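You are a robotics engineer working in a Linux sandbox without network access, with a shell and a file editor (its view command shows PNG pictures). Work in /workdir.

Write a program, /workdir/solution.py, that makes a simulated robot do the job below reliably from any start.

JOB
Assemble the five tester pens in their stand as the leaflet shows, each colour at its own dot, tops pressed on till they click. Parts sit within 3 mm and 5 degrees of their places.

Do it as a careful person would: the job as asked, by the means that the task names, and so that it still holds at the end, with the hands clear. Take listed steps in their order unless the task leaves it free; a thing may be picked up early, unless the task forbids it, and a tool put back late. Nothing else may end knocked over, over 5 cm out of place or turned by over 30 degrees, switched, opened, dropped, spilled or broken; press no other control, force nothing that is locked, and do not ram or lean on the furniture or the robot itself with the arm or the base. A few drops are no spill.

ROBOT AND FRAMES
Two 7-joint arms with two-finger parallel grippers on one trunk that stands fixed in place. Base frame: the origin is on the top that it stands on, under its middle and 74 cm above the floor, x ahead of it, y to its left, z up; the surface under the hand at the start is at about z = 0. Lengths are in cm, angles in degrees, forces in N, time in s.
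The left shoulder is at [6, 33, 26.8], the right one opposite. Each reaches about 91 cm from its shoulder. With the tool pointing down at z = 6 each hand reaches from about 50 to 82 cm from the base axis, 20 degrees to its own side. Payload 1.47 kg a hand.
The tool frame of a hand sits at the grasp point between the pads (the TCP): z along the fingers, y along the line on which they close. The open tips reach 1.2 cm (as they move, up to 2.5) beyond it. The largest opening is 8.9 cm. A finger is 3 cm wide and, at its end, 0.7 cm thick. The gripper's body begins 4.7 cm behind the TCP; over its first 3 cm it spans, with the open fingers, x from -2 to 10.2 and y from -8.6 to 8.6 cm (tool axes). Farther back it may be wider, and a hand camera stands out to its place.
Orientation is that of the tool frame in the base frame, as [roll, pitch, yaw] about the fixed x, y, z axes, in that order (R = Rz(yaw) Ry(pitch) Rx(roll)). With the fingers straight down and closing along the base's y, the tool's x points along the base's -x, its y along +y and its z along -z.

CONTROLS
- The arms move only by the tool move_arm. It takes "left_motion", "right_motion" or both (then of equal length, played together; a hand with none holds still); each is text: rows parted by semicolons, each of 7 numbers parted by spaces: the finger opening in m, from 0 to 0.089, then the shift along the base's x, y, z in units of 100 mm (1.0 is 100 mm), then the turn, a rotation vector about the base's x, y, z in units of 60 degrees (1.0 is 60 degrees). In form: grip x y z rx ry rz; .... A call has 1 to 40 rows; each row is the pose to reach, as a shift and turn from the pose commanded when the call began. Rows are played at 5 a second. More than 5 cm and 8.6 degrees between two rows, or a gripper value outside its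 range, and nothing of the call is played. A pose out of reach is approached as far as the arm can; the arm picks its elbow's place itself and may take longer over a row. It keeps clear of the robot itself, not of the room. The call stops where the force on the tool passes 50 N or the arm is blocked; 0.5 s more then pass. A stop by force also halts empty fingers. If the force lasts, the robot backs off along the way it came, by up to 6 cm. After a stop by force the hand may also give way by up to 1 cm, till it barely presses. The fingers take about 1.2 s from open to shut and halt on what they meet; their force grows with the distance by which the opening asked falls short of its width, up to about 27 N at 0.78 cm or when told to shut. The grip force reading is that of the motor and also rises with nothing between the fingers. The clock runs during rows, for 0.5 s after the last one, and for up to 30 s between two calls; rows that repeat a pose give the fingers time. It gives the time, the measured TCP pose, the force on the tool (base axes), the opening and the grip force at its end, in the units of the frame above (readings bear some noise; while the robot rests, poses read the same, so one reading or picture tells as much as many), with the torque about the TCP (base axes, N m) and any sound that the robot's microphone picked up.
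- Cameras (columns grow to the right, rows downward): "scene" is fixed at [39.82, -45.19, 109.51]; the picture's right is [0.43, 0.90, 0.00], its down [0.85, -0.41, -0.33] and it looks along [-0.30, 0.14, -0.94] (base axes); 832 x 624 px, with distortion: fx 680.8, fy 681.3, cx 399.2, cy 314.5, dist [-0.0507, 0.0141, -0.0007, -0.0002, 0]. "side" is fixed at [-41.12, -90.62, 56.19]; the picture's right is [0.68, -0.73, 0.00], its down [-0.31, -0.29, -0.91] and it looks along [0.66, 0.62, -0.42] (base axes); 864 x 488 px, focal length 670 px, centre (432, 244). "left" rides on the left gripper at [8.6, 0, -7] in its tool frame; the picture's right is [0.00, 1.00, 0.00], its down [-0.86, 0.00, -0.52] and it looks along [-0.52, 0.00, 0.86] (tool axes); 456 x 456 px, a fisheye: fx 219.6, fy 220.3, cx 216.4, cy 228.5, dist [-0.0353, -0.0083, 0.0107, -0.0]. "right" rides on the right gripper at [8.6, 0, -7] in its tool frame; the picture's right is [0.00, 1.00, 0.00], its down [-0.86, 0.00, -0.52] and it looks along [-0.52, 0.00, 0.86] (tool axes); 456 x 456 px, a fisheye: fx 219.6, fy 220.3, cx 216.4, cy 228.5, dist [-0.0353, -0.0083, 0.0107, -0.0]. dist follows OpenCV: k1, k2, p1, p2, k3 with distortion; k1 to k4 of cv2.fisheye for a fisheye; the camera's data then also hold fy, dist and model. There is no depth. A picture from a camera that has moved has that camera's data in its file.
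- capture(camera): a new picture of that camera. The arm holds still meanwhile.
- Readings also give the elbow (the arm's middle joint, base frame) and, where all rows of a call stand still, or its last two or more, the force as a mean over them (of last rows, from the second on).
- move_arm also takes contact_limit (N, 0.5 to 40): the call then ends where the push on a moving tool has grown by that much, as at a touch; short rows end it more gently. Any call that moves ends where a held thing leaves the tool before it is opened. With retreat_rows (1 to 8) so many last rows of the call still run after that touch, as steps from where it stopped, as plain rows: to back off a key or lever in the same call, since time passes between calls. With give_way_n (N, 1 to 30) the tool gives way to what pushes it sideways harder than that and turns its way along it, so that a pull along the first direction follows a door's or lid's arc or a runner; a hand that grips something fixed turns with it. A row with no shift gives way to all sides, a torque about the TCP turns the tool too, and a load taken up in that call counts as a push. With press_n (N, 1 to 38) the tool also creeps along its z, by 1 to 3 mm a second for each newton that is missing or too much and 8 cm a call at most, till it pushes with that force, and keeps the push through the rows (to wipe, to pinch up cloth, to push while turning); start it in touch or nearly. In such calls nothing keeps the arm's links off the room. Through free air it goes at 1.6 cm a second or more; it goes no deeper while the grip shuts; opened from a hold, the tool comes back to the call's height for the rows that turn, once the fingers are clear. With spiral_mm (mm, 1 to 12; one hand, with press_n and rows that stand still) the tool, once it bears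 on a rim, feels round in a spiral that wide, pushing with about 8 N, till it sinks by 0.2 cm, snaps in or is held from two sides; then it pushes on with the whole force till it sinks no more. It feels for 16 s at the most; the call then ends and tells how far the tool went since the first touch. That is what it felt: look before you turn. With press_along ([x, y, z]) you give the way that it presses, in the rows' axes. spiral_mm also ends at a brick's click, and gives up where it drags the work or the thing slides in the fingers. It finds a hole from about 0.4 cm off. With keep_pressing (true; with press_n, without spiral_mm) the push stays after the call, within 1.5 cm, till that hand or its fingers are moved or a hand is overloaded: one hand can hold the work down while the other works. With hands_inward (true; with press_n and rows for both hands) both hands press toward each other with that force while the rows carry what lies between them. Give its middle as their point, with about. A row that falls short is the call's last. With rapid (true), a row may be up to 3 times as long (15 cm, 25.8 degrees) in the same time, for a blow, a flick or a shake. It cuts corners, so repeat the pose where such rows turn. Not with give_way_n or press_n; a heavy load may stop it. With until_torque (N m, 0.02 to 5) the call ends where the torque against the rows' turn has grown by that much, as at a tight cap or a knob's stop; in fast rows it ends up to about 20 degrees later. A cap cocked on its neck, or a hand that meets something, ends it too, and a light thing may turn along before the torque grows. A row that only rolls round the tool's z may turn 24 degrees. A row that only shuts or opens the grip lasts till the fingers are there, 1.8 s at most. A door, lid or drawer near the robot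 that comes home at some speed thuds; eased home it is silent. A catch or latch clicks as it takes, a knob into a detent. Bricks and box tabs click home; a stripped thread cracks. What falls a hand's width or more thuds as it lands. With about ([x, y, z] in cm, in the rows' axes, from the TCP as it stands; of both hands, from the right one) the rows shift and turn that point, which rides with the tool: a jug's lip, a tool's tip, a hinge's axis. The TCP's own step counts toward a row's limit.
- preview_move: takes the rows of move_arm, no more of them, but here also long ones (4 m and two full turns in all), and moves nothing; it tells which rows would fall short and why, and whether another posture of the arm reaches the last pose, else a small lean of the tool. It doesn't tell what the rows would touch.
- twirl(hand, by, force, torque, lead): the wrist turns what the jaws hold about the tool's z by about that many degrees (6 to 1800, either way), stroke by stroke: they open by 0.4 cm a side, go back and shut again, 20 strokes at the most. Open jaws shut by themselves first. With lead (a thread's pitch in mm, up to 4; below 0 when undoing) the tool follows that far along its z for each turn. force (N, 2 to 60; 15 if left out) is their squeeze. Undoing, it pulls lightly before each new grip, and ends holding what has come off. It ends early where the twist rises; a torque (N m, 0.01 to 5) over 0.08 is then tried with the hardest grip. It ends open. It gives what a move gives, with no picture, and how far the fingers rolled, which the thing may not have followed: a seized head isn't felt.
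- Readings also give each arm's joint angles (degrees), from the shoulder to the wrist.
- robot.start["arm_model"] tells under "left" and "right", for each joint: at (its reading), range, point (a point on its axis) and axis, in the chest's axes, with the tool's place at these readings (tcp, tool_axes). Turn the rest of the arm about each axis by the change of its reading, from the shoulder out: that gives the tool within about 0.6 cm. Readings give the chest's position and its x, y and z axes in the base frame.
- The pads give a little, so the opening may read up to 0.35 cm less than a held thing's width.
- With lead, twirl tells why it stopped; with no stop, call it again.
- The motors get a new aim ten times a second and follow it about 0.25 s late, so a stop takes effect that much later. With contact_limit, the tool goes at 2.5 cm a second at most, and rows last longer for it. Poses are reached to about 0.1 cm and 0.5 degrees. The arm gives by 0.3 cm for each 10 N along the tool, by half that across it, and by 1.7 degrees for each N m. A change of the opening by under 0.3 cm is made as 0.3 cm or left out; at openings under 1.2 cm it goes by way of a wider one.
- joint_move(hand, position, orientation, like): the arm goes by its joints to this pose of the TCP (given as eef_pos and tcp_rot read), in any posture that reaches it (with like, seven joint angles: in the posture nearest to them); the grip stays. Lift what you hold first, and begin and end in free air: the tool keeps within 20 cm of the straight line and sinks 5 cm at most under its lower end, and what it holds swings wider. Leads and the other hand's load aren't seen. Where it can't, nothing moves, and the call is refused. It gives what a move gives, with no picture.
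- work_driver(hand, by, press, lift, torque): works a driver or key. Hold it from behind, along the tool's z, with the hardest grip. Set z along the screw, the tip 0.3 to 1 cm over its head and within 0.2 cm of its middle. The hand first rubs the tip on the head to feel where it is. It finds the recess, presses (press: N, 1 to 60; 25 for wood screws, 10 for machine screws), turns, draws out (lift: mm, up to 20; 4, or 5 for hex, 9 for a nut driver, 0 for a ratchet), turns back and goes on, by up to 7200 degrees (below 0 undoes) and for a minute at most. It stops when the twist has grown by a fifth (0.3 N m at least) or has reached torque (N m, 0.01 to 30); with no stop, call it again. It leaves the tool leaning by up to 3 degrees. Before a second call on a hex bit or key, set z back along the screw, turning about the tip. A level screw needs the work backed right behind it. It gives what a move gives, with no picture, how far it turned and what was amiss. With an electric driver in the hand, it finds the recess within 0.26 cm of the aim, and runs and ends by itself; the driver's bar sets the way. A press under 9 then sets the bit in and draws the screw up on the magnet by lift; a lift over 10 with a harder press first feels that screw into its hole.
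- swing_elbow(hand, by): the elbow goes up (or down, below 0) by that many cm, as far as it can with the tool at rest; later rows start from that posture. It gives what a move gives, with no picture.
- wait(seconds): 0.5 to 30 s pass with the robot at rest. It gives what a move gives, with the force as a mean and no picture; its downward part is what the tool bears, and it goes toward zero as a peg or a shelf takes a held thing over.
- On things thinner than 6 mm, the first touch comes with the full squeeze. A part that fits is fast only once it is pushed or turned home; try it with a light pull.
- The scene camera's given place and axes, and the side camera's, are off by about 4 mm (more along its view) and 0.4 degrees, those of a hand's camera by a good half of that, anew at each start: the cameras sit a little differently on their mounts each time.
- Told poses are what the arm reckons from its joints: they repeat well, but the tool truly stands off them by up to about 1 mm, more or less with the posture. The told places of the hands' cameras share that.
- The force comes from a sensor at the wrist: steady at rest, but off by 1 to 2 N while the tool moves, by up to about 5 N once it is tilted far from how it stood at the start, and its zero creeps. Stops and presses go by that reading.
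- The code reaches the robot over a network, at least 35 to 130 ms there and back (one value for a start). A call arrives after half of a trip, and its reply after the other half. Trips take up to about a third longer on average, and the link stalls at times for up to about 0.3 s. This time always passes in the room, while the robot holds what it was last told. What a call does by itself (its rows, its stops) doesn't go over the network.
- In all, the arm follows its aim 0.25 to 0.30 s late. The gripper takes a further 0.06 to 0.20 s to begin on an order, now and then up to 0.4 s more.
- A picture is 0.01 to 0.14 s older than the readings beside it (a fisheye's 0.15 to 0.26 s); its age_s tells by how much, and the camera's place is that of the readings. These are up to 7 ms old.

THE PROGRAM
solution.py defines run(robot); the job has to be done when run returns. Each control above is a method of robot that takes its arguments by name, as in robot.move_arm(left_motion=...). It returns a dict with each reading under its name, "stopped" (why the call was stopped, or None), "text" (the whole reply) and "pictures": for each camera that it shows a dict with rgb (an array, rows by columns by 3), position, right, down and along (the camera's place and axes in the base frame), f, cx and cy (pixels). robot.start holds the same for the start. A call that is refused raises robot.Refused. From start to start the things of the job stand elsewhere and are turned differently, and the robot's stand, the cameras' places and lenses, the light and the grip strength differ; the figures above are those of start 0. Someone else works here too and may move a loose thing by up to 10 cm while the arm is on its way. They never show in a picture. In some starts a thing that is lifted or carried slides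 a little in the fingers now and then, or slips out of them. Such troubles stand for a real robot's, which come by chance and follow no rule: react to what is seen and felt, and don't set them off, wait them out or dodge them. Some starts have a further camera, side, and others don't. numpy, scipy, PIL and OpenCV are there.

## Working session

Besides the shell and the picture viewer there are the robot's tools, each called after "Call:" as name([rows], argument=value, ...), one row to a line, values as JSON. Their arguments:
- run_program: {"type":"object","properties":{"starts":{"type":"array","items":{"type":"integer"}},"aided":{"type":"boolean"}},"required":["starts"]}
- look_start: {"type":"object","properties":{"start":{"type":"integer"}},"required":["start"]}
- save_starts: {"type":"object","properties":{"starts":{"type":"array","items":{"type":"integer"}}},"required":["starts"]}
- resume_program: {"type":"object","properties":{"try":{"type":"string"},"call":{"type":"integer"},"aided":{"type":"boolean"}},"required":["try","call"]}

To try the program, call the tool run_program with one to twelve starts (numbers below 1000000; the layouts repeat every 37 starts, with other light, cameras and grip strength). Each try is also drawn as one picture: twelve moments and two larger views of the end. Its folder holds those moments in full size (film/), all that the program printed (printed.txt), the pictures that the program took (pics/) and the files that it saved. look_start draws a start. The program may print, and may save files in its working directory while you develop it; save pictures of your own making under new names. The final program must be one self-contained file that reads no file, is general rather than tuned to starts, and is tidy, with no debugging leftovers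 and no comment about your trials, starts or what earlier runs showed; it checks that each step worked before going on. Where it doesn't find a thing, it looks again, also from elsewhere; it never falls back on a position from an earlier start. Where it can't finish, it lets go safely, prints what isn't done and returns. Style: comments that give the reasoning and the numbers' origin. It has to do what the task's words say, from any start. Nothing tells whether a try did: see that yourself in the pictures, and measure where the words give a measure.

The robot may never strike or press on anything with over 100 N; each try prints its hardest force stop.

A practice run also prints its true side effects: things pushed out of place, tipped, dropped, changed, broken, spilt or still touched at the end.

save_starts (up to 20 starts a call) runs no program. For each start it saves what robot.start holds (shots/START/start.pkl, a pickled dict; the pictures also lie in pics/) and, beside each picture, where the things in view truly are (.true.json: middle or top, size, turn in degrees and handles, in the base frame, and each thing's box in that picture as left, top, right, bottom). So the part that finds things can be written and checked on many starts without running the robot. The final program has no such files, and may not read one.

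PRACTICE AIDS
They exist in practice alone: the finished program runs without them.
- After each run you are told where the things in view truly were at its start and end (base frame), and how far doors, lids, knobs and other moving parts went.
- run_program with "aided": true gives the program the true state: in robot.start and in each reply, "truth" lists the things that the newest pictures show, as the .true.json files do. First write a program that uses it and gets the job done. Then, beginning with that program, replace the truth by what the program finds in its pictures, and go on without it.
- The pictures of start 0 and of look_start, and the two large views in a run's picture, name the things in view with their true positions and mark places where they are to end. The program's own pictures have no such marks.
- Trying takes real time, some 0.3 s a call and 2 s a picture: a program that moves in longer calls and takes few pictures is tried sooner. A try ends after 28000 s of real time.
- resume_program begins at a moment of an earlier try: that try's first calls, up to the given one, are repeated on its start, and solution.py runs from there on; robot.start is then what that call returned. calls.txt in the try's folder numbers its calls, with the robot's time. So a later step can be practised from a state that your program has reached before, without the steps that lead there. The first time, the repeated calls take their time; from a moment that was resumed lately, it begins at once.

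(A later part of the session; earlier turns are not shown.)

```bash
cd /workdir; cat src/60_seeing.py
```

```text
# ---------------------------------------------------------------- pictures

# What each refill takes from the red, green and blue behind it.
INKS = ((0.86, 0.9, 1), (1, 0.86, 0.26), (0.39, 0.9, 1), (1, 0.62, 0.97), (0.12, 0.54, 1))


def gripper_outline(position, R, opening):
    """Boxes that cover what the gripper hides from its own camera."""
    tip, boxes = finger_reach(opening), [((-1, 0, -9.2), (6.6, 12, 10))]
    for side in (-1, 1):
        boxes += [((0, side * (opening / 2 + 0.7), tip - 2.2), (3.2, 1.5, 4.6)),
                  ((0, side * (opening / 2 + 2.2), tip - 6.0), (3.4, 4.6, 4.6))]
    return [Box(position + R @ centre, R, size) for centre, size in boxes]


class View:
    """A hand camera's picture. `mount` corrects the told camera by a shift and a turn in its own axes,
    and `white` is the colour that the stand has in this camera."""

    def __init__(self, picture, gripper, mount, white):
        self.picture, self.gripper, self.white = picture, gripper, white
        told = np.column_stack([picture[name] for name in ('right', 'down', 'along')])
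        self.place = picture['position'] + told @ mount[:3]
        self.axes = told @ Rotation.from_rotvec(mount[3:], degrees=True).as_matrix()

    def retuned(self, mount, white):
        return View(self.picture, self.gripper, mount, white)

    def rgb(self):
        """With the colour cast taken out, and scaled so that the usual brightness is 1."""
        rgb = self.picture['rgb'] / self.white
        return (rgb / np.median(rgb[40:280, 100:340, 1])).astype(np.float32)

    def evidence(self):
        """For each colour a picture from 0 to 1. In log(red / green) and log(blue / green) the parts lie at: red
        (1.0, 0), orange (0.6, -0.6), green (-0.5, -0.5), blue (-0.3, 0.5); wood is at (0.26, -0.34) at most."""
        rgb = self.rgb
        red, blue = (np.log((rgb[..., k] + 0.05) / (rgb[..., 1] + 0.05)) for k in (0, 2))
        seen = {'red': ramp(np.minimum(red, red + blue), 0.25, 0.6),
                'green': ramp(np.minimum(-red, -blue), 0.1, 0.32),
                'blue': ramp(np.minimum(blue - red, 2 * blue), 0.2, 0.6)}
        seen['orange'] = ramp(np.minimum(red, -blue), 0.32, 0.46) * ramp(rgb[..., 0], 0.4, 0.6) * (1 - seen['red'])
        plain = 1 - np.max(list(seen.values()), 0)
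        around = self.background(31)
        seen['black'] = plain * ramp(rgb.max(2) / np.clip(around.max(2), 0.8, 1.1), 0.72, 0.45)
        seen['white'] = plain * ramp(rgb.min(2) / around.min(2), 1.1, 1.35)
        seen['wood'] = (red - blue) / 0.4
        # Each of the five colours, and a hole, is dark in at least one channel.
        seen['spot'] = ramp(rgb.min(2) / cv2.dilate(cv2.blur(rgb.min(2), (3, 3)), np.ones((17, 17))), 0.85, 0.45)
        return seen

    def inks(self):
        """The same for refills, which are so thin that what lies behind shows through: they are told by how much
        of that they take away in each channel."""
        taken = 1 - self.rgb / self.background(19)
        fits = np.exp((unit(taken) @ unit(INKS).T - 1) / 0.01) + 1e-30
        shares = fits / fits.sum(2, keepdims=True) * ramp(taken.max(2, keepdims=True), 0.15, 0.45)
        return dict(zip(COLOURS, np.moveaxis(shares, 2, 0).astype(np.float32).copy()))

    def background(self, size):
        return cv2.medianBlur(np.clip(self.rgb * 100, 1, 255).astype(np.uint8), size) / np.float32(100)

    def showing(self, colour, part=None):
        """A lying refill is lit from above, and so shows its own colour too."""
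        if not part or part.kind != 'refill':
            return self.evidence[colour]
        return self.inks[colour] if part.upright else np.maximum(self.inks[colour], self.evidence[colour])

    def project(self, points):
        lens, ray = self.picture, (points - self.place) @ self.axes
        across = np.hypot(ray[..., 0], ray[..., 1]) + 1e-9
        angle = np.arctan2(across, ray[..., 2])
        bent = angle * np.polyval([*lens['dist'][::-1], 1], angle ** 2)
        # The told centre counts from the corner of the first pixel, arrays from its middle.
        return ray[..., :2] * (bent / across)[..., None] * [lens['f'], lens['fy']] + [lens['cx'], lens['cy']] - 0.5

    def rays(self, pixels):
        lens = self.picture
        flat = (pixels + 0.5 - [lens['cx'], lens['cy']]) / [lens['f'], lens['fy']]
        angle = bent = np.linalg.norm(flat, axis=-1, keepdims=True)
        for _ in range(4):
            angle = bent / np.polyval([*lens['dist'][::-1], 1], angle ** 2)
        return np.concatenate([unit(flat) * np.sin(angle), np.cos(angle)], -1) @ self.axes.T

    def sample(self, image, points):
        pixels = self.project(points).astype(np.float32)
        flat = pixels.reshape(-1, pixels.shape[-2], 2)
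        return cv2.remap(image, flat, None, cv2.INTER_LINEAR).reshape(pixels.shape[:-1] + image.shape[2:])

    def sees(self, points, solids=()):
        """The lens is good out to 54 degrees from its axis."""
        rays = unit(points - self.place)
        visible = rays @ self.axes[:, 2] > np.cos(np.radians(54))
        for solid in [*self.gripper, *solids]:
            toward = solid.centre - self.place
            near = visible & (np.maximum(rays @ toward, 0) ** 2 > toward @ toward - solid.bound ** 2)
            if near.any():
                visible[near] = ~solid.hides(points[near], self.place)
        return visible


def chart(views, colour, points, solids=(), unseen=0.0, part=None):
    """The evidence for a colour at these points, from all views that see them; near ones count most."""
    total, weights = np.full(points.shape[:-1], unseen * 1e-12), np.full(points.shape[:-1], 1e-12)
    for view in views:
        weight = view.sees(points, solids) / np.sum((points - view.place) ** 2, -1) ** 2
        total += weight * view.sample(view.showing(colour, part), points)
        weights += weight
    return total / weights


def matches(image, points, pitch, size, pattern, yaws, count=1):
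    """The best places (score, point, yaw) of a pattern in a chart whose rows run along y. The pattern gives for
    points of its own frame where the chart should be high and where low; a perfect match scores 1."""
    high, low = pattern(Place([0, 0, 0], 0).grid(size / 2, size / 2, pitch))
    kernel, scores = (high / high.sum() - low / low.sum()).astype(np.float32), []
    for yaw in yaws:
        turned = cv2.warpAffine(kernel, cv2.getRotationMatrix2D([len(kernel) // 2] * 2, float(yaw), 1), kernel.shape)
        scores.append(cv2.filter2D(image.astype(np.float32), -1, turned))
    best, turns, found = np.max(scores, 0), np.argmax(scores, 0), []
    for _ in range(count):
        at = np.unravel_index(best.argmax(), best.shape)
        found.append((best[at], points[at], yaws[turns[at]]))
        best[np.linalg.norm(points - points[at], axis=-1) < size / 2] = -1
    return found


# ---------------------------------------------------------------- finding the stand and the board

def stand_pattern(points):
    apart = np.linalg.norm(points[..., None, :] - DISCS, axis=-1).min(-1)
    return apart < DISC_RADIUS, (apart > DISC_RADIUS + 0.3) & (np.abs(points) < STAND / 2 - 0.3).all(-1)


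def find_stand(views, around, reach):
    """The stand's rough place within `reach` of a point at the height of its top, or None."""
    points = Place(around, 0).grid(reach + 12, reach + 12, 0.2)
    image = chart(views, 'spot', points, unseen=0.4)
    score, point, yaw = matches(image, points, 0.2, 24, stand_pattern, np.arange(0, 360, 3))[0]
    if score < 0.4:
        return None
    # Turned half round, the pattern nearly fits again; the dots are the row that has colours.
    both = [Place(point, yaw), Place(Place(point, yaw).at(HOLES[2] + DOTS[2]), yaw + 180)]
    return max(both, key=lambda stand: dot_colours(views, stand)[:, 1:].sum())


def dot_colours(views, stand):
    """How much each dot looks like each colour."""
    points = np.array([Place(dot, 0).grid(0.3, 0.3, 0.15) for dot in stand.at(DOTS)])
    return np.column_stack([chart(views, colour, points).mean((1, 2)) for colour in COLOURS])


def disc_pixels(view, stand, solids):
    """The middles of the holes and dots that show plainly near where they should: {number: pixel}."""
    found = {}
    for number, centre in enumerate(stand.at(DISCS)):
        for _ in range(4):
            points = Place(centre, 0).grid(1.3, 1.3, 0.1)
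            rgb, apart = view.sample(view.rgb, points), np.linalg.norm(points - centre, axis=-1)
            ground = np.median(rgb[(apart > 1.05) & (apart < 1.3)], 0)
            contrast = ground - np.median(rgb[apart < 0.5], 0) + 1e-6
            share = ramp((ground - rgb) @ contrast / (contrast @ contrast), 0.25, 0.75) * (apart < 1.15) + 1e-9
            centre = np.tensordot(share, points, 2) / share.sum()
        radius = np.sqrt(share.sum() / np.pi) * 0.1
        if (abs(radius - DISC_RADIUS) < 0.12 and (contrast > 0.4 * ground).any()
                and view.sees(points[apart < 1.0], solids).all()):
            found[number] = view.project(centre)
    return found


def disc_errors(views, pixels, stand):
    """In units of 0.2 px, which is how well a disc's middle is found."""
    return np.concatenate([(view.project(stand.at(DISCS[k])) - pixel) / 0.2
                           for view, found in zip(views, pixels) for k, pixel in found.items()])


def calibrate(views, stand):
    """The camera's mount and the stand's place that fit views from several sides, or None.
    The mount is expected within 0.3 cm and 0.3 degrees of what is told."""
    pixels = []
    for view in views:
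        rough = find_stand([view], stand.origin, 3)
        pixels.append(disc_pixels(view, rough, ()) if rough and rough.axes[:, 0] @ stand.axes[:, 0] > 0 else {})
    if sum(len(found) >= 7 for found in pixels) < 3:
        return None

    def errors(x):
        mounted = [view.retuned(x[:6], view.white) for view in views]
        return np.append(disc_errors(mounted, pixels, stand.moved(x[6:])), x[:6] / 0.3)

    fit = least_squares(errors, np.zeros(10), loss='soft_l1', f_scale=2)
    return (fit.x[:6], stand.moved(fit.x[6:])) if np.median(np.abs(fit.fun)) < 2 else None


def stand_white(views, stand):
    points = stand.grid(3, 11, 0.3)
    return np.median(np.vstack([view.sample(view.picture['rgb'], points)[view.sees(points)] for view in views]), 0)


def locate_stand(view, kit, rough, solids):
    """The stand's exact place near a rough one, from one calibrated view. None unless three discs show there,
    two of them dots of the right colours."""
    pixels = rough and disc_pixels(view, rough, solids)
    if not pixels or len(pixels) < 3:
        return None
    fit = least_squares(lambda x: disc_errors([view], [pixels], rough.moved(np.insert(x, 2, 0))), np.zeros(3),
                        loss='soft_l1', f_scale=2)
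    stand = rough.moved(np.insert(fit.x, 2, 0))
    colours = dot_colours([view], stand)[range(5), [COLOURS.index(colour) for colour in kit.order]]
    return stand if np.count_nonzero(colours > 0.4) >= 2 and np.median(np.abs(fit.fun)) < 4 else None


def board_pattern(points):
    outside = Box([0, 0, 0], np.eye(3), BOARD).distance(points)
    wood = clearance([Box([x, y, 0], np.eye(3), size) for (x, y, _), size in WOOD], points[..., None, :], 0)
    return (outside > 0.5) & (outside < 1.5) | (wood < -0.3), (outside < -0.3) & (wood > 1)


def find_board(views, stand):
    """The board's rough place, or None: a grey plate on a wooden table, with wooden pieces on it."""
    points = Place(stand.origin - (STAND[2] - 1) * UP, 0).grid(55, 55, 0.4)
    image = np.clip(chart(views, 'wood', points, unseen=0.5), 0, 1)
    score, point, yaw = matches(image, points, 0.4, 82, board_pattern, np.arange(0, 360, 2))[0]
    return Place(point - UP, yaw) if score > 0.5 else None


def refine_board(views, kit):
    """Moves the board's model onto the edges between wood and grey. Only edges whose side face is turned away
    from the camera are used, as those are true outlines."""
    for reach in (1.2, 0.8, 0.5, 0.5):
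        rows, offsets = [], []
        for box in [kit.plate] + kit.wood:
            for k, sign in itertools.product((0, 1), (-1, 1)):
                normal, half = sign * box.axes[:, k], box.half[1 - k] - 0.3
                edge = (box.centre + box.half[2] * UP + box.half[k] * normal
                        + np.outer(np.linspace(-half, half, int(half) + 4), box.axes[:, 1 - k]))
                across = edge[:, None] + np.outer(np.linspace(-reach, reach, 15), normal) + 0.02 * UP
                for view in views:
                    wood = view.sample(view.evidence['wood'], across)
                    inner, outer = wood[:, :3].mean(1), wood[:, -3:].mean(1)
                    good = ((np.abs(inner - outer) > 0.6) & view.sees(across, kit.solids).all(1)
                            & (unit(view.place - edge) @ normal < 0.05))
                    # Edges count less from afar, where a pixel and the arm's own errors are larger.
                    weight = 20 / np.linalg.norm(edge[good] - view.place, axis=1)
                    inside = ramp(wood[good], outer[good, None], inner[good, None]).mean(1)
                    swing = np.radians(np.cross(edge[good] - kit.board.origin, normal)[:, 2])
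                    rows.append(weight[:, None] * np.column_stack([np.tile(normal[:2], (len(swing), 1)), swing]))
                    offsets.append(weight * (inside - 0.5) * 2 * reach * 15 / 14)
        rows, offsets = np.vstack(rows), np.concatenate(offsets)
        fit = least_squares(lambda x: np.append(rows @ x - offsets, 0.2 * x), np.zeros(3), loss='soft_l1', f_scale=0.1)
        kit.board = kit.board.moved(np.insert(fit.x, 2, 0))
    return np.count_nonzero(np.abs(fit.fun) < 0.15)


def best_board(views, kit, guesses):
    """The number of edge points that bear the best fit out, and the kit with that board. Only the few short edges
    tell its place along its length, and only from within 1.1 cm, so each guess is also tried farther along."""
    kits = [Kit(Place(guess.at(np.array([0, y, 0])), guess.yaw), kit.stand, kit.order)
            for guess in guesses for y in np.arange(-2, 3) * 1.5]
    return max(((refine_board(views, kit), kit) for kit in kits), key=lambda fit: fit[0])


# ---------------------------------------------------------------- finding parts

# Scores (see settle) of parts that are there run from 0.55 up, and lie near 0.9 in the open. Holes stay below 0.45;
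# a shaded face of the wood can reach 0.7 in a single slanting view.
FOUND, SURELY_FOUND = 0.48, 0.75


def silhouette(part, eye, rays, start, blur):
    """How far the part, from `start` along it, covers each ray with its colour and with its white end."""
    cos, toward = rays @ part.axis, part.tip - eye
    sin = np.sqrt(np.maximum(1 - cos ** 2, 1e-6))
    aside = np.abs(rays @ np.cross(part.axis, toward)) / sin
    along = (rays @ toward * cos - part.axis @ toward) / sin
    covers = []
    for a, b, radius in SHAPES[part.kind]:
        bulge = np.abs(cos) * np.sqrt(np.maximum(radius ** 2 - aside ** 2, 0))
        inside = np.minimum(radius - aside, bulge + np.minimum(along - max(a, start) * sin, b * sin - along))
        covers.append(ramp(inside, -blur, blur) * (b > start))
    white, coloured = covers.pop(), np.max(covers, 0)
    return (np.where(cos < 0, np.minimum(coloured, 1 - white), coloured),
            np.where(cos < 0, white, np.minimum(white, 1 - coloured)))


class Window:
    """The pixels of a view around a part that nothing hides."""

    def __init__(self, view, part, solids, margin):
        self.view = view
        along = np.linspace(0, part.length, int(3 * part.length))
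        free = along[clearance(solids, part.at(along)[:, None], 0) > 0] if part.upright else along
        self.start = free[0] if len(free) else 0.0
        spine = part.at(along[along >= self.start])
        distance = np.linalg.norm(spine - view.place, axis=1)
        self.pixel = distance.mean() / view.picture['f']
        mask, pixels = np.zeros(view.rgb.shape[:2], np.uint8), view.project(spine).round().astype(int)
        for pixel, far in zip(pixels, distance):
            cv2.circle(mask, pixel.tolist(), int((part.radius + margin) * view.picture['f'] / max(far, 5)) + 1, 1, -1)
        rays = view.rays(np.column_stack([columns, rows]))
        depth = distance[np.argmax(rays @ unit(spine - view.place).T, 1)] - 2 * part.radius
        keep = view.sees(view.place + rays * depth[:, None], solids)
        self.rays, self.shown = rays[keep], keep.sum() / max(len(keep), 1)
        self.colour = view.showing(part.colour, part)[rows, columns][keep]
        self.white = view.evidence['white'][rows, columns][keep]

    def cover(self, part, blur=0.0):
        return silhouette(part, self.view.place, self.rays, self.start, max(blur, self.pixel))


def windows(views, part, solids, margin):
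    """Of the views that show a fair share of the part, the three that show it best."""
    found = [Window(view, part, solids, margin) for view in views if view.sees(part.at([0, part.length / 2])).any()]
    return sorted((w for w in found if w.shown > 0.35), key=lambda w: w.pixel / w.shown)[:3]


def likeness(views, part, solids):
    """How well the pictures bear the part out: the overlap (0 to 1) of its outline with its colour, plus up to
    a quarter for a white end that is white. None where no picture shows the place."""
    sums = np.zeros(4)
    for window in windows(views, part, solids, 0.5):
        coloured, white = window.cover(part)
        sums += [np.minimum(coloured, window.colour).sum(), np.maximum(coloured, window.colour).sum(),
                 white @ window.white, white.sum()]
    return sums[0] / sums[1] + 0.25 * sums[2] / (sums[3] + 1) if sums[1] > 10 else None


def fit_part(views, part, solids, spread, axes=np.eye(3)):
    """Moves the part's outline onto its colour. `spread` is how far it may be off, as three shifts and three turns
    in the given axes (0 where it can't). Neighbouring pixels err together, so each is given little weight."""
    spread, first = np.asarray(spread, float), part
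    free, x = np.diag(spread)[spread > 0], np.zeros(np.count_nonzero(spread))
    for margin, blur in ((0.9, 0.4), (0.5, 0.0)):
        near = windows(views, part, solids, margin)

        def errors(x):
            moved = first.moved(x @ free, first.centre, axes)
            return np.concatenate([x] + [(w.cover(moved, blur)[0] - w.colour) * 0.5 for w in near])

        x = least_squares(errors, x, xtol=1e-3, ftol=1e-3, max_nfev=15).x
        part = first.moved(x @ free, first.centre, axes)
    return part


def clutter(views, part, kit):
    """What to take off a lying part's score, as folds, print and other things may look much like it: the share of
    the ground round it that is neither the board nor bare table, or a fifth among the stand's dots."""
    ground = Place(part.centre - part.radius * UP, bearing(part.axis)).grid(part.length / 2 + 2, 2.5, 0.25)
    table = ramp(chart(views, 'wood', ground, unseen=1), 0.4, 0.7)
    bare = np.maximum(table, kit.plate.distance(ground * [1, 1, 0]) < 0.6)
    beside = clearance(part.solids(), ground[..., None, :], 0) > 0.5
    return 0.2 if part.centre[2] > kit.stand.origin[2] else 1 - bare[beside].mean()


def settle(views, part, kit, solids):
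    """Fits a part that stands or lies, and gives its score with it. A lying one is tried both ways round. A top may
    also have landed on end on the board or the table, which is rare and so has to fit better by 0.1."""
    if part.upright:
        part = fit_part(views, part, solids, (0.12, 0.12, 0, 0, 0, 0))
        return likeness(views, part, solids) or 0, part
    fits, coloured = [], (SHAPES[part.kind][0][0] + SHAPES[part.kind][-1][0]) / 2
    for fit in (part, kit.lying(*part.key, part.at(2 * coloured - part.length / 2), bearing(-part.axis))):
        for _ in range(2):
            fit = fit_part(views, fit, solids, (1, 1, 0, 0, 0, 20))
            fit = kit.lying(*part.key, fit.centre, bearing(fit.axis))
        fits.append((likeness(views, fit, solids) or 0, fit))
    score, part = max(fits, key=lambda found: found[0])
    doubt, floor = clutter(views, part, kit), kit.floor(part.centre)
    if part.kind == 'top' and floor < kit.board.origin[2] + 0.1:
        fit = fit_part(views, part.placed([*part.centre[:2], floor], UP), solids, (1, 1, 0, 0, 0, 0))
        fits.append(((likeness(views, fit, solids) or 0) - 0.1, fit))
        score, part = max(fits, key=lambda found: found[0])
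    return score - doubt, part


def propped(views, part, solids):
    """The part as it lies on top of others, if views from both sides plainly put it higher; else as it is."""
    fits = [fit_part(views, part.placed(part.tip + rise * UP, part.axis), solids, (1, 0.3, 0.3, 3, 15, 0),
                     tool_axes(part.axis, UP)) for rise in (0.6, 1.2, 1.8)]
    scores = [likeness(views, fit, solids) or 0 for fit in fits]
    best = fits[np.argmax(scores)]
    plain = max(scores) > max(FOUND, (likeness(views, part, solids) or 0) + 0.1)
    return best if plain and best.centre[2] > part.centre[2] + 0.5 else part


def lying_guesses(views, kind, colour, kit):
    """Where the colour forms a bar of the part's size on the board or the table."""
    part = Part(kind, colour, [0, 0, 0], [1, 0, 0])
    begins, ends = SHAPES[kind][0][0], SHAPES[kind][-1][0]
    ahead = np.array([view.place + 0.3 * view.place[2] * view.axes[:, 2] for view in views])
    points = Place((ahead.max(0) + ahead.min(0)) / 2, 0).grid(*np.ptp(ahead, axis=0)[:2] / 2 + 20, 0.15)
    points[..., 2] = kit.floor(points) + part.radius + 0.05
    image = chart(views, colour, points, kit.walls, part=part)

    def bar(own):
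        outside = np.maximum(np.abs(own[..., 0]) - (ends - begins) / 2, np.abs(own[..., 1]) - part.radius)
        return outside < 0, (outside > 0.15) & (outside < 0.7)

    found = matches(image, points, 0.15, ends + 1.6, bar, np.arange(0, 180, 5 if ends > 5 else 12), 5)
    return [kit.lying(kind, colour, point + heading(yaw) * (part.length - begins - ends) / 2, yaw)
            for score, point, yaw in found if score > 0.2]
```

```bash
cd /workdir; cat src/70_bench.py
```

```text
# ---------------------------------------------------------------- knowing where things are

# Until the kit is found the arms keep high, and within the room that they start in.
UNSEEN_ROOM = [Surroundings(), wall([1, 0, 0], 55), wall([0, 1, 0], 62)]
# Places along the board over which the right and the left hand look.
BOARD_ENDS = (-17, -27, -38), (21, 31)
PARTS = list(itertools.product(SHAPES, COLOURS))


def pen(colour):
    return [(kind, colour) for kind in SHAPES]


class Bench:
    """The kit and the parts as last seen, and the looking that keeps them up to date. Parts go by (kind, colour).
    `unsure` are those to look at closely before reaching for them, `upright` the pens that were stood straight,
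    and `doubtful` says that the whole board needs another look."""

    def __init__(self, robot):
        readings = dict(robot.start)
        self.hands = left, right = [Hand(robot, side, readings) for side in ('left', 'right')]
        left.other, right.other = right, left
        self.kit, self.room, self.stand_on_board, self.doubtful = None, UNSEEN_ROOM, None, False
        self.board_home, self.parts, self.last_seen, self.setbacks = None, {}, {}, collections.Counter()
        self.fitted, self.unsure, self.upright = set(), set(), set()

    def things(self, *but):
        """What stands on the board and the table, without the given parts."""
        return self.kit.walls + [solid for key, part in self.parts.items() if key not in but for solid in part.solids()]

    def unseen_refills(self):
        """Refills stand 11 cm high. While one is not accounted for, each slot that seems empty may hold it."""
        known = [part.centre for part in [*self.parts.values(), *(hand.load for hand in self.hands if hand.held)]
                 if part.kind == 'refill']
        slots = self.kit.slots('refill', None) if len(known) < len(COLOURS) else []
        return [solid for slot in slots if all(np.linalg.norm(slot.centre - centre) > 2 for centre in known)
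                for solid in slot.solids()]

    def obstacles(self, *but):
        if not self.kit:
            return self.room
        return self.room + [self.kit.table, self.kit.plate] + self.things(*but) + self.unseen_refills()

    def around(self, part, *but):
        """The obstacles for fingers at this part. What it lies on counts as 0.35 cm lower, as that height is well
        known and the fingertips have to come close to it."""
        floor = 0 if part.upright else part.centre[2] - part.radius + 0.2
        return [Box(solid.centre - 0.35 * UP, solid.axes, 2 * solid.half)
                if isinstance(solid, Box) and solid.centre[2] + solid.half[2] < floor else solid
                for solid in self.obstacles(*but)]

    def loose_near(self, point, reach):
        return [key for key, part in self.parts.items()
                if self.kit.loose(part) and np.linalg.norm((part.centre - point)[:2]) < reach]

    def go(self, hand, q):
        """One arm works at a time, while the other rests."""
        if not hand.other.parked:
            hand.other.travel(Hand.REST, self.obstacles())
        hand.travel(q, self.obstacles())

    def look_at(self, points, distance, direction=-UP, hands=None, unlike=()):
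        """A view of the points along about that direction, if possible with the hand that is at work and with the
        tool turned unlike the given orientations. They show clear of the fingers, above the picture's middle."""
        points, sight = np.atleast_2d(points), tool_axes([-0.3, 0, 0.95], [1, 0, 0])
        swerves = [np.zeros(3)], [0.35 * heading(a) for a in range(0, 360, 90)]
        for hand, swerve in itertools.product(hands or sorted(self.hands, key=lambda hand: hand.parked), swerves):
            directions = np.repeat(unit(unit(direction) + swerve), 24, 0)
            R = np.array([tool_axes(d, heading(15 * k) + 1e-3 * UP) @ sight.T for k, d in enumerate(directions)])
            eyes = points.mean(0) - distance * directions
            q, cost = hand.postures((eyes - R @ CAMERA_PLACE)[:, None], R, hand.shape() + [0, 0, 0, 1.5],
                                    self.obstacles(), 8)
            hidden = np.array([sum(solid.hides(points, eye).sum() for solid in self.kit.walls) if self.kit else 0
                               for eye in eyes])
            novelty = np.array([min([90] + [angle_between(r, u) for u in unlike]) for r in R])
            cost = cost + np.linalg.norm(q - hand.q, axis=-1) / 150 + (hidden - novelty / 30)[:, None]
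            if np.isfinite(cost.min()):
                self.go(hand, q[np.unravel_index(cost.argmin(), cost.shape)])
                return [hand.look()]
        return []

    def look_along(self, places):
        return [view for y in places for view in self.look_at(self.kit.board.at(np.array([-0.5, y, 0])), 24)]

    def find_kit(self, hand):
        views = []
        for x, y in ((28, -14), (28, 4), (20, -26), (20, 14), (36, -6)):
            views += self.look_at(np.array([x, y, 0]), 44, hands=[hand])
            stand = len(views) > 1 and find_stand(views, [28, -5, BOARD[2] + STAND[2]], 28)
            if stand:
                hand.white = stand_white(views, stand)
                board = find_board([view.retuned(hand.mount, hand.white) for view in views], stand)
                if board:
                    self.kit, self.room = Kit(board, stand, None), room_around(board)
                    return
        raise Trouble('the stand and its board are not to be seen')

    def tune(self, hand):
        """Calibrates the hand's camera on the stand, from above and from both ends with the tool turned each time."""
        views, turns = [], []
        for direction in ([0, 0, -1], [0, 0.6, -1], [0, -0.6, -1], [0, 0, -1], [0.4, 0.3, -1], [-0.4, -0.3, -1]):
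            views += self.look_at(self.kit.stand.origin + 0.1 * UP, 20, direction, [hand], turns)
            turns.append(hand.R)
            found = len(views) >= 4 and calibrate(views, self.kit.stand)
            if found:
                hand.mount, self.kit.stand = found
                hand.white = stand_white(views, self.kit.stand)
                return [view.retuned(hand.mount, hand.white) for view in views]
        raise Trouble('the %s camera could not be calibrated' % hand.side)

    def survey(self):
        self.kit, self.room, self.parts = None, UNSEEN_ROOM, {}
        for hand in self.hands:
            if hand.position[2] < 33:
                hand.shift((33 - hand.position[2]) * UP)
        self.find_kit(self.hands[1])
        above, views, heights = [], [], []
        for hand, end in zip(self.hands[::-1], BOARD_ENDS):
            above += self.tune(hand)
            heights.append(self.kit.stand.origin[2])
            views += self.look_along(end)
        self.kit.board.origin[2] = np.mean(heights) - STAND[2]
        self.kit.order = [COLOURS[k] for k in dot_colours(above, self.kit.stand).argmax(1)]
        support, self.kit = best_board(views + above, self.kit, [self.kit.board])
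        if len(set(self.kit.order)) < 5 or support < 200:
            raise Trouble('the kit does not look as the leaflet shows it')
        self.board_home, self.stand_on_board = self.kit.board.origin, self.kit.stand
        self.room = room_around(self.kit.board)
        self.update(views, PARTS)

    def review(self):
        """Looks over the whole board again. It slides at a push of some 5 N, and takes the stand along."""
        self.find_stand_again()
        views = self.look_along(BOARD_ENDS[1][::-1] + (0,) + BOARD_ENDS[0])
        board, before = self.kit.board, self.stand_on_board
        swing = self.kit.stand.yaw - before.yaw
        origin = self.kit.stand.origin + turn(UP, swing) @ (board.origin - before.origin)
        self.kit = best_board(views, self.kit, [board, Place(origin, board.yaw + swing)])[1]
        self.update(views, [key for key in PARTS if key not in self.fitted])
        self.stand_on_board, self.doubtful = self.kit.stand, False

    def update(self, views, keys, least=FOUND):
        """Looks for these parts where they were, then in their slots, then anywhere in view. The best matches
        claim their places first, and an unsure part claims none; only a sure match may lie across parts of other
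        colours. A part is forgotten when its place shows bare."""
        aside = self.unsure.union(keys) - self.fitted
        solids, found = self.things(*aside), []
        claims = [part for key, part in self.parts.items() if key not in aside]

        def fits(guesses):
            return [settle(views, part, self.kit, solids) for part in guesses
                    if (likeness(views, part, solids) or 0) > 0.15]

        for key in keys:
            before = self.parts.get(key)
            if not views or before and likeness(views, before, solids) is None:
                continue
            if before:
                self.last_seen[key] = self.parts.pop(key).centre
            own = fits([before] if before else [])
            for guess in (lambda: self.kit.slots(*key), lambda: lying_guesses(views, *key, self.kit)):
                if not any(score > (FOUND if part.upright else SURELY_FOUND) for score, part in own):
                    own += fits(guess())
            found += own
        for score, part in sorted(found, key=lambda match: -match[0]):
            spine = part.at(np.linspace(0.2, 0.8, 7) * part.length)
            taken = [solid for other in claims if score < SURELY_FOUND or other.colour == part.colour
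                     for solid in other.solids()]
            free = clearance(taken + ([] if part.upright else self.kit.walls), spine, 0) > 0
            if score > least and free and part.key not in self.parts:
                self.parts[part.key] = part
                claims.append(part)
                self.room[0].admit(part.centre)
                if part.kind == 'top' and self.kit.loose(part):
                    self.unsure.add(part.key)

    def search(self, key):
        """Looks where the part was last and then all along the board and the table before it, from above and from
        both sides. Short of a sure match, the best one of all views is taken. A part that was lost right over its
        own opening may have dropped into that; as a barrel or a top is checked there later, that is tried first."""
        if self.find_stand_again():
            raise Trouble('the stand has moved')
        board, views = self.kit.board, []
        near = self.last_seen.get(key, board.at(np.array(KEPT[key[0]][0]))) * [1, 1, 0]
        for lean, rows in ((0, (0, -14)), (0.5, (0,)), (-0.4, (0,))):
            spots = [board.at(np.array([x, y, 0])) for x in rows for y in range(-42, 43, 14)]
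            for spot in sorted([near] + spots, key=lambda spot: np.linalg.norm(spot - near)):
                views += self.look_at(spot + 6 * lean * board.axes[:, 0], 26, lean * board.axes[:, 0] - UP)
                self.update(views[-1:], [key], SURELY_FOUND)
                if key in self.parts:
                    return
        over_opening = np.hypot(*(near - self.kit.hole(key[1]))[:2]) < 1
        self.update(views, [key], SURELY_FOUND if over_opening and key[0] != 'refill' else FOUND)
        if key in self.parts:
            return
        if over_opening:
            self.parts[key] = self.kit.fitted(*key)
            self.fitted.add(key)
        else:
            # The board may be placed wrong. A whole search takes minutes, so it counts as three setbacks.
            self.doubtful = True
            self.setbacks[key] += 2
        raise Trouble('the %s %s is not to be seen' % key[::-1])

    def inspect(self, key):
        """Makes sure of a part's place, and after a setback also of how high it lies. Which way round a top lies
        shows reliably only from about 18 cm."""
        for _ in range(3):
            if key not in self.parts:
                self.search(key)
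            part = self.parts[key]
            spine = part.at(np.array([0.1, 0.5, 0.9]) * part.length)
            distance, direction = (24, 0.4 * self.kit.board.axes[:, 1] - UP) if part.upright else (18, -UP)
            self.update(self.look_at(spine, distance, direction), [key])
            if key in self.parts and np.linalg.norm(self.parts[key].centre - part.centre) < 3:
                if self.setbacks[key] >= 1 and not self.parts[key].upright:
                    self.inspect_height(key)
                self.unsure.discard(key)
                return
        raise Trouble('the %s does not show plainly' % part.name)

    def inspect_height(self, key):
        part = self.parts[key]
        spine, aside = part.at(np.array([0.1, 0.5, 0.9]) * part.length), unit(np.cross(UP, part.axis))
        views = self.look_at(spine, 20, 0.5 * aside - UP) + self.look_at(spine, 20, -0.5 * aside - UP)
        if len(views) == 2:
            self.parts[key] = propped(views, part, self.things(key))

    def glance(self, hand, part):
        """The part's exact place as seen from just above it, where the arm's own errors cancel out; None if the
        picture says that it is gone. A thin or standing part scores low from so near."""
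        views, solids = [hand.look()], self.things(part.key)
        seen = fit_part(views, part, solids, (0.12, 0.12, 0, 0, 0, 0) if part.upright else (0.2, 0.2, 0, 0, 0, 3))
        score = likeness(views, seen, solids)
        if score is None:
            return part
        there = score > (0.18 if part.upright or part.kind == 'refill' else 0.42)
        return seen if there and np.linalg.norm(seen.centre - part.centre) < 0.6 else None

    def pen_views(self):
        """Views of the pens from the dots' side and from both ends. Each is set right by the stand that it shows,
        which takes out the arm's own errors."""
        views, known = [], self.kit.stand
        for direction in ([0.7, 0, -1], [0.2, -0.45, -1], [0.2, 0.45, -1]):
            for view in self.look_at(known.origin + 5 * UP, 21, known.axes @ direction):
                stand = self.stand_in(view)
                if self.unmoved(stand):
                    swing = known.axes @ stand.axes.T
                    view.place, view.axes = known.origin + swing @ (view.place - stand.origin), swing @ view.axes
                    views.append(view)
        return views

    def off_seat(self, key, views):
        """How far a fitted part shows off its seat, or None where it doesn't show there."""
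        seat, solids = self.kit.fitted(*key), self.things(*pen(key[1]))
        fits = [fit_part(views, seat.placed(seat.tip + rise * UP, UP), solids, (0.3, 0.3, 0.3, 0, 0, 0))
                for rise in (0, 1.2, 2.4)]
        scores = [likeness(views, fit, solids) or 0 for fit in fits]
        return fits[np.argmax(scores)].tip - seat.tip if max(scores) > 0.4 else None

    def stand_in(self, view):
        solids = self.things()[1:] + [solid for hand in self.hands if hand.held for solid in hand.load.solids()]
        return locate_stand(view, self.kit, self.kit.stand, solids)

    def unmoved(self, stand):
        """Places found by one arm differ by up to 0.25 cm from posture to posture."""
        return stand and np.linalg.norm(stand.at(HOLES) - self.kit.stand.at(HOLES), axis=1).max() < 0.35

    def find_stand_again(self, hands=None):
        """Whether the stand has moved. Its place stays as it is if a view bears it out, else is the mean of three."""
        before, found = self.kit.stand, []
        for direction in ([0.3, 0, -1], [0.3, 0.5, -1], [0.3, -0.5, -1], [0, 0, -1], [0, 0.5, -1], [0, -0.5, -1]):
            for view in self.look_at(before.origin + 0.1 * UP, 26, before.axes @ direction, hands):
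                stand = self.stand_in(view) or locate_stand(view, self.kit, find_stand([view], before.origin, 12), ())
                if self.unmoved(stand):
                    return False
                found += [stand] if stand else []
            if len(found) == 3:
                break
        if not found:
            raise Trouble('the stand is not to be seen')
        self.kit.stand = Place(np.mean([stand.origin for stand in found], 0),
                               bearing(sum(stand.axes[:, 0] for stand in found)))
        self.parts.update({key: self.kit.fitted(*key) for key in self.fitted})
        self.doubtful, self.upright = True, set()
        return True
```

```bash
cd /workdir; cat src/80_handling.py
```

```text
# ---------------------------------------------------------------- reaching, taking and moving parts

HOVER = 8.0
# How far each part's tip is taken past its rim: a barrel until its shoulder meets the hole's edge, a refill until
# the fingers are 0.5 cm over the barrel, a top by the length of its spigot.
DEPTH = {'barrel': 1.8, 'refill': 8.6, 'top': 0.8}
# The cost of a place from which a part can't be fitted. Some chance is added, so that it doesn't come to lie at
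# the same one over and over.
NO_PROSPECT = 25


class Option(collections.namedtuple('Option', 'cost hand hold q')):
    """A hand's posture above a hold."""

    @property
    def effort(self):
        """The cost with the way there, and with the other arm's way to its rest."""
        return self.cost + np.linalg.norm(self.q - self.hand.q) / 150 + 1.5 * (not self.hand.other.parked)


def easiest(options):
    return min(options, key=lambda option: option.effort, default=None)


class Handling(Bench):
    """`aimed` are the holds gone to in the present step, and `shunned` those of steps that failed. `prospects` keeps
    for the present step what it would cost to fit a part from each place that it might be laid at."""

    def __init__(self, robot):
        super().__init__(robot)
        self.aimed, self.shunned, self.prospects, self.taken = [], [], {}, None
        self.laid_out, self.slides = set(), 0

    def options(self, hands, holds, rise, solids, way=None):
        """The postures from which a hand can come down by `rise` to one of the holds, and go on along the way."""
        found, shifts = [], [rise * UP, np.zeros(3)] + ([] if way is None else [way])
        for hand in hands if holds else ():
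            positions, R = np.array([hold.position + shifts for hold in holds]), np.array([hold.R for hold in holds])
            q, cost = hand.postures(positions, R, PALM_BALLS, solids, seeds=np.clip(200 // len(holds), 8, 40))
            cost += [[hold.cost + 1.5 * sum(map(hold.resembles, self.shunned))] for hold in holds]
            found += [Option(cost[i, j], hand, holds[i], q[i, j]) for i, j in zip(*np.nonzero(np.isfinite(cost)))]
        return found

    def visit(self, option, what):
        """Brings the option's hand above its hold."""
        if option is None:
            raise Trouble('no hand gets to the ' + what)
        _, hand, hold, q = option
        self.aimed.append(hold)
        if not hand.held:
            hand.set_opening(hold.opening)
        self.go(hand, q)
        self.check_grip(hand)
        return hand, hold

    def fittings(self, hand, held, width):
        """The options for bringing the held part to full depth in its place."""
        kind, colour = held.key
        solids = self.obstacles(held.key, *self.fitted.intersection(pen(colour)))
        holds = standing_holds(held, self.kit.hole(colour) + (RIM[kind] - DEPTH[kind]) * UP, width)
        return self.options([hand], clear_holds(holds, solids), DEPTH[kind] + 5, solids)

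    def placing(self, hand, held, R, width):
        """The best option for laying the held part on a free spot, or None. It may end a little off, so spots away
        from walls are better, and what counts most is that it can be taken for fitting as it then lies."""
        handiest, best = [], None
        for spot in self.kit.spots():
            holds = lying_holds(held, R, self.kit, spot, width)
            if holds and set(self.loose_near(spot, held.length + 2)) <= {held.key}:
                solids = self.around(holds[0].part, held.key)
                narrow = max(0, 5 - clearance(self.kit.walls, (spot + UP)[None], 0))
                options = [option._replace(cost=option.cost + narrow)
                           for option in self.options([hand], clear_holds(holds, solids), HOVER, solids)]
                handiest += filter(None, (easiest(o for o in options if o.hold is hold) for hold in holds))
        for option in sorted(handiest, key=lambda option: option.effort):
            # A prospect of 4 is good enough to stop looking.
            if best and option.effort + 4 > best.effort:
                break
            part, place = option.hold.part, option.hold.style
            if place not in self.prospects:
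                then = self.plan(part, square_holds(part), self.on_to_stand)
                self.prospects[place] = then.cost if then else NO_PROSPECT + hand.random.uniform(0, 4)
            best = easiest(filter(None, (best, option._replace(cost=option.cost + self.prospects[place]))))
        return best

    def on_to_stand(self, starts):
        """Adds to options that hold a part alike what it costs to go on and fit it."""
        hand, hold, q = starts[0].hand, starts[0].hold, np.array([start.q for start in starts])
        onward = np.min([np.full(len(q), np.inf)] + [end.cost + np.linalg.norm(q - end.q, axis=1) / 150
                                                     for end in self.fittings(hand, hold.held, hold.width)], 0)
        return [start._replace(cost=start.cost + more) for start, more in zip(starts, onward)]

    def on_to_spot(self, starts):
        """The easiest of the options if its part can be laid down, and dearer if that leads no further."""
        start = easiest(starts)
        end = self.placing(start.hand, start.hold.held, start.hold.R, start.hold.width)
        return [start._replace(cost=start.cost + 12 * (end.cost > NO_PROSPECT))] if end else []

    def plan(self, part, holds, onward, bound=np.inf):
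        """The best option for taking the part and going onward with it at an effort below the bound, or None."""
        solids, best = self.around(part, part.key), None
        hands = sorted(self.hands, key=lambda hand: hand.parked)
        for hand, group in itertools.product(hands, by_style(clear_holds(holds, solids))):
            bound = best.effort if best else bound
            if Option(group[0].cost, hand, None, hand.q).effort < bound:
                starts = [start for start in self.options([hand], group[:24], HOVER, solids) if start.effort < bound]
                best = easiest(start for start in starts and onward(starts) if start.effort < bound) or best
        return best

    def lower(self, hand, hold, short=0.25):
        """Comes down to within `short` of the hold, the last 2 cm slowly and ready to stop at a touch."""
        hand.reach(hold.position + 2 * UP, hold.R, contact_limit=6)
        hand.aim(np.zeros(3), hold.position + 2 * UP)
        hand.shift(hold.position - hand.position, step=0.4, contact_limit=4)
        if hand.position[2] > hold.position[2] + short:
            raise Trouble('the fingers met something on their way down')

    def take(self, option, loosely=False):
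        """Takes and lifts the option's part. It is looked at once more first, as it may have been moved meanwhile;
        after two setbacks it has been inspected from elsewhere, and that counts for more."""
        hand, hold = self.visit(option, option.hold.part.name)
        part = self.glance(hand, hold.part) or self.setbacks[hold.part.key] >= 2 and hold.part
        if not part:
            raise Trouble('the %s is not where it was' % hold.part.name)
        self.taken = hold = hold.following(part)
        self.unsure.update(set(self.loose_near(part.centre, 5)) if part.kind == 'top' else ())
        self.lower(hand, hold)
        if part.kind == 'refill' and not part.upright:
            # It is so thin that the fingertips have to touch what it lies on.
            hand.shift(-0.2 * UP, step=0.05, contact_limit=1.5)
        held = part.in_tool(hand.position, hand.R)
        # The full squeeze comes at 0.78 cm under the part's width.
        hand.set_opening(0 if loosely else max(hold.width - 0.9, 0))
        least, most = (0.3, part.length + 0.4) if loosely else (hold.width - 0.35, hold.width + 0.3)
        if not least < hand.width < most:
            width = hand.width
            hand.set_opening(hold.opening)
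            raise Trouble('the fingers closed to %.1f cm on the %s' % (width, part.name))
        hand.grip, hand.heard = (0.55 if loosely else hand.width), ''
        del self.parts[part.key]
        # A move ends early if the part turns between the pads.
        lifted = hand.position + HOVER * UP
        for _ in range(3):
            if not hand.shift(lifted - hand.position)['stopped']:
                break
        hand.held = hold.gripped(held, hand.width)
        self.check_grip(hand)

    def check_grip(self, hand):
        if hand.held and hand.width < hand.grip - 0.25:
            part, hand.held = hand.load, None
            self.last_seen[part.key] = part.centre
            self.unsure.update(self.loose_near(part.centre, 8))
            raise Trouble('the %s slipped from the fingers' % part.name)

    def let_go(self, hand, part, opening, rise):
        hand.set_opening(opening)
        hand.held, self.parts[part.key] = None, part
        hand.shift(rise * UP)

    def set_down(self, option):
        """Lowers the held part to the option's hold until it touches, and leaves it there."""
        hand, hold = self.visit(option, 'place for the part that it holds')
        hand.reach(hold.position + 5 * UP, hold.R, contact_limit=6)
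        hand.aim(np.zeros(3), hold.position + 5 * UP)
        hand.shift(hold.position - 0.1 * UP - hand.position, step=0.3, contact_limit=2.5)
        self.unsure.add(hold.part.key)
        self.let_go(hand, hold.part, max(hold.opening, hand.width + 0.6), HOVER)

    def put_back(self, hand):
        self.set_down(easiest(self.options([hand], [self.taken], HOVER, self.around(self.taken.part))))

    def lay_down(self, hand):
        self.set_down(self.placing(hand, hand.held, self.taken.R, hand.width))

    def move_out(self, key, bound):
        """Lifts a lying part out of a corner and lays it where it can be taken properly."""
        part = self.parts[key]
        option = not part.upright and self.plan(part, loose_holds(part), self.on_to_spot, bound)
        if option:
            self.take(option, loosely=True)
            self.lay_down(option.hand)
            self.laid_out.add(key)
        return bool(option)

    def pushes(self, holds, way, solids, staying):
        """The options for these pushes: clear of all solids at first, and of those `staying` along the way."""
        holds = clear_holds(clear_holds(holds, solids), staying, np.outer((0.33, 0.67, 1), way))
        return self.options(self.hands, [group[0] for group in by_style(holds)], HOVER, solids, way)

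    def push(self, option, way, force):
        """Gives how far the hand got."""
        hand, hold = self.visit(option, 'place to push at')
        self.lower(hand, hold)
        hand.shift(way, step=0.3, contact_limit=force)
        gone = (hand.position - hold.position) @ unit(way)
        # Arm and fingers have given way by about 0.05 cm for each newton, and have to come free before they rise.
        hand.shift(-(0.1 + 0.05 * force) * unit(way))
        hand.reach(hand.position + HOVER * UP, hand.R, contact_limit=8)
        return gone

    def sweep(self, key, poses):
        """Pushes parts that lie too close to each other and to the walls toward a place with room for the fingers,
        1 cm beyond one's ends and 2.8 cm to its sides. It goes 6 cm at a time, since they turn and roll on the way."""
        keys, steps, ways = self.loose_near(self.parts[key].centre, 7), np.arange(2, 24, 0.5), {}
        parts = [self.parts[key] for key in keys]
        # Beside the pens and the robot it is the palm that needs room, 1.7 and 3 cm more than the fingers.
        pens = self.kit.stand.box(-STAND[2] * UP, STAND + [3.4, -2, 0])
        for last, direction in itertools.product(parts, heading(self.kit.board.yaw + np.arange(4) * 90)):
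            ahead = [part for part in parts if (part.centre - last.centre) @ direction > -0.5
                     and abs(np.cross(part.centre - last.centre, direction)[2]) < 2.8]
            cores = np.array([part.at(np.linspace(1.8, part.length - 1.8, 4)) for part in ahead])
            cores = cores + np.multiply.outer(steps, direction)[:, None, None]
            room = clearance(self.kit.walls + FEET, cores, 0)
            blocked = (room < [part.radius - 0.25 for part in ahead]).any(1)
            room = np.min([room, clearance([pens], cores, 0), clearance(MAST + FEET, cores, 3)], 0)
            cost = 0.15 * steps + 4 * np.maximum(0, 2.8 - room.max(1)) + 99 * np.cumsum(blocked)
            if cost.min() < 6:
                way = direction * (min(steps[cost.argmin()], 6) + GOOD_GAP)
                point = last.centre - direction * (max(last.radius, *last.outline() @ -direction) + GOOD_GAP)
                option = easiest(self.pushes(poses(point, way, last.radius - FLOOR_GAP), way, self.around(last),
                                             self.around(last, *(part.key for part in ahead))))
                if option:
                    ways[option.effort + 3 * cost.min()] = option, way, ahead
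        if not ways:
            return False
        option, way, ahead = ways[min(ways)]
        self.unsure.update(keys)
        gone = self.push(option, way, 4)
        for part in ahead:
            self.parts[part.key] = part.placed(part.tip + unit(way) * max(gone - GOOD_GAP, 0), part.axis)
        if gone < 1.5:
            raise Trouble('the parts jammed')
        return True

    def slide_board(self, key, within, pushes):
        """Close to its own feet the robot can hardly bring its hands down. A part on the board within so many cm
        of one is brought out by pushing the board away at the refills' block, unless that has been done so often.
        The board may end 5 cm out of place, so each push is kept short enough to leave it within 4.5 cm."""
        centre, block = self.parts[key].centre, self.kit.wood[1]
        outward = min(((centre - foot.centre) * [1, 1, 0] for foot in FEET), key=np.linalg.norm)
        if self.slides >= pushes or np.linalg.norm(outward) > within or self.kit.plate.distance(centre) > 1:
            return False
        staying = [self.kit.holder] + self.room + [solid for key in self.fitted for solid in self.parts[key].solids()]
        moved = self.kit.board.origin - self.board_home
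        for direction in sorted(heading(self.kit.board.yaw + np.array([0, 90, -90])), key=lambda d: -d @ outward)[:2]:
            far = np.sqrt(max(4.5 ** 2 - np.cross(moved, direction)[2] ** 2, 0)) - moved @ direction
            way = direction * (min(far, 4) + 0.6)
            point = block.centre + (block.half[2] - 0.8) * UP
            point -= direction * (np.abs(direction @ block.axes) @ block.half + 0.6)
            option = far > 1 and easiest(self.pushes(pad_pushes(point, way, 0.8), way, self.obstacles(), staying))
            if option:
                self.doubtful, self.slides = True, self.slides + 1
                self.push(option, way, 15)
                return True
        return False
```

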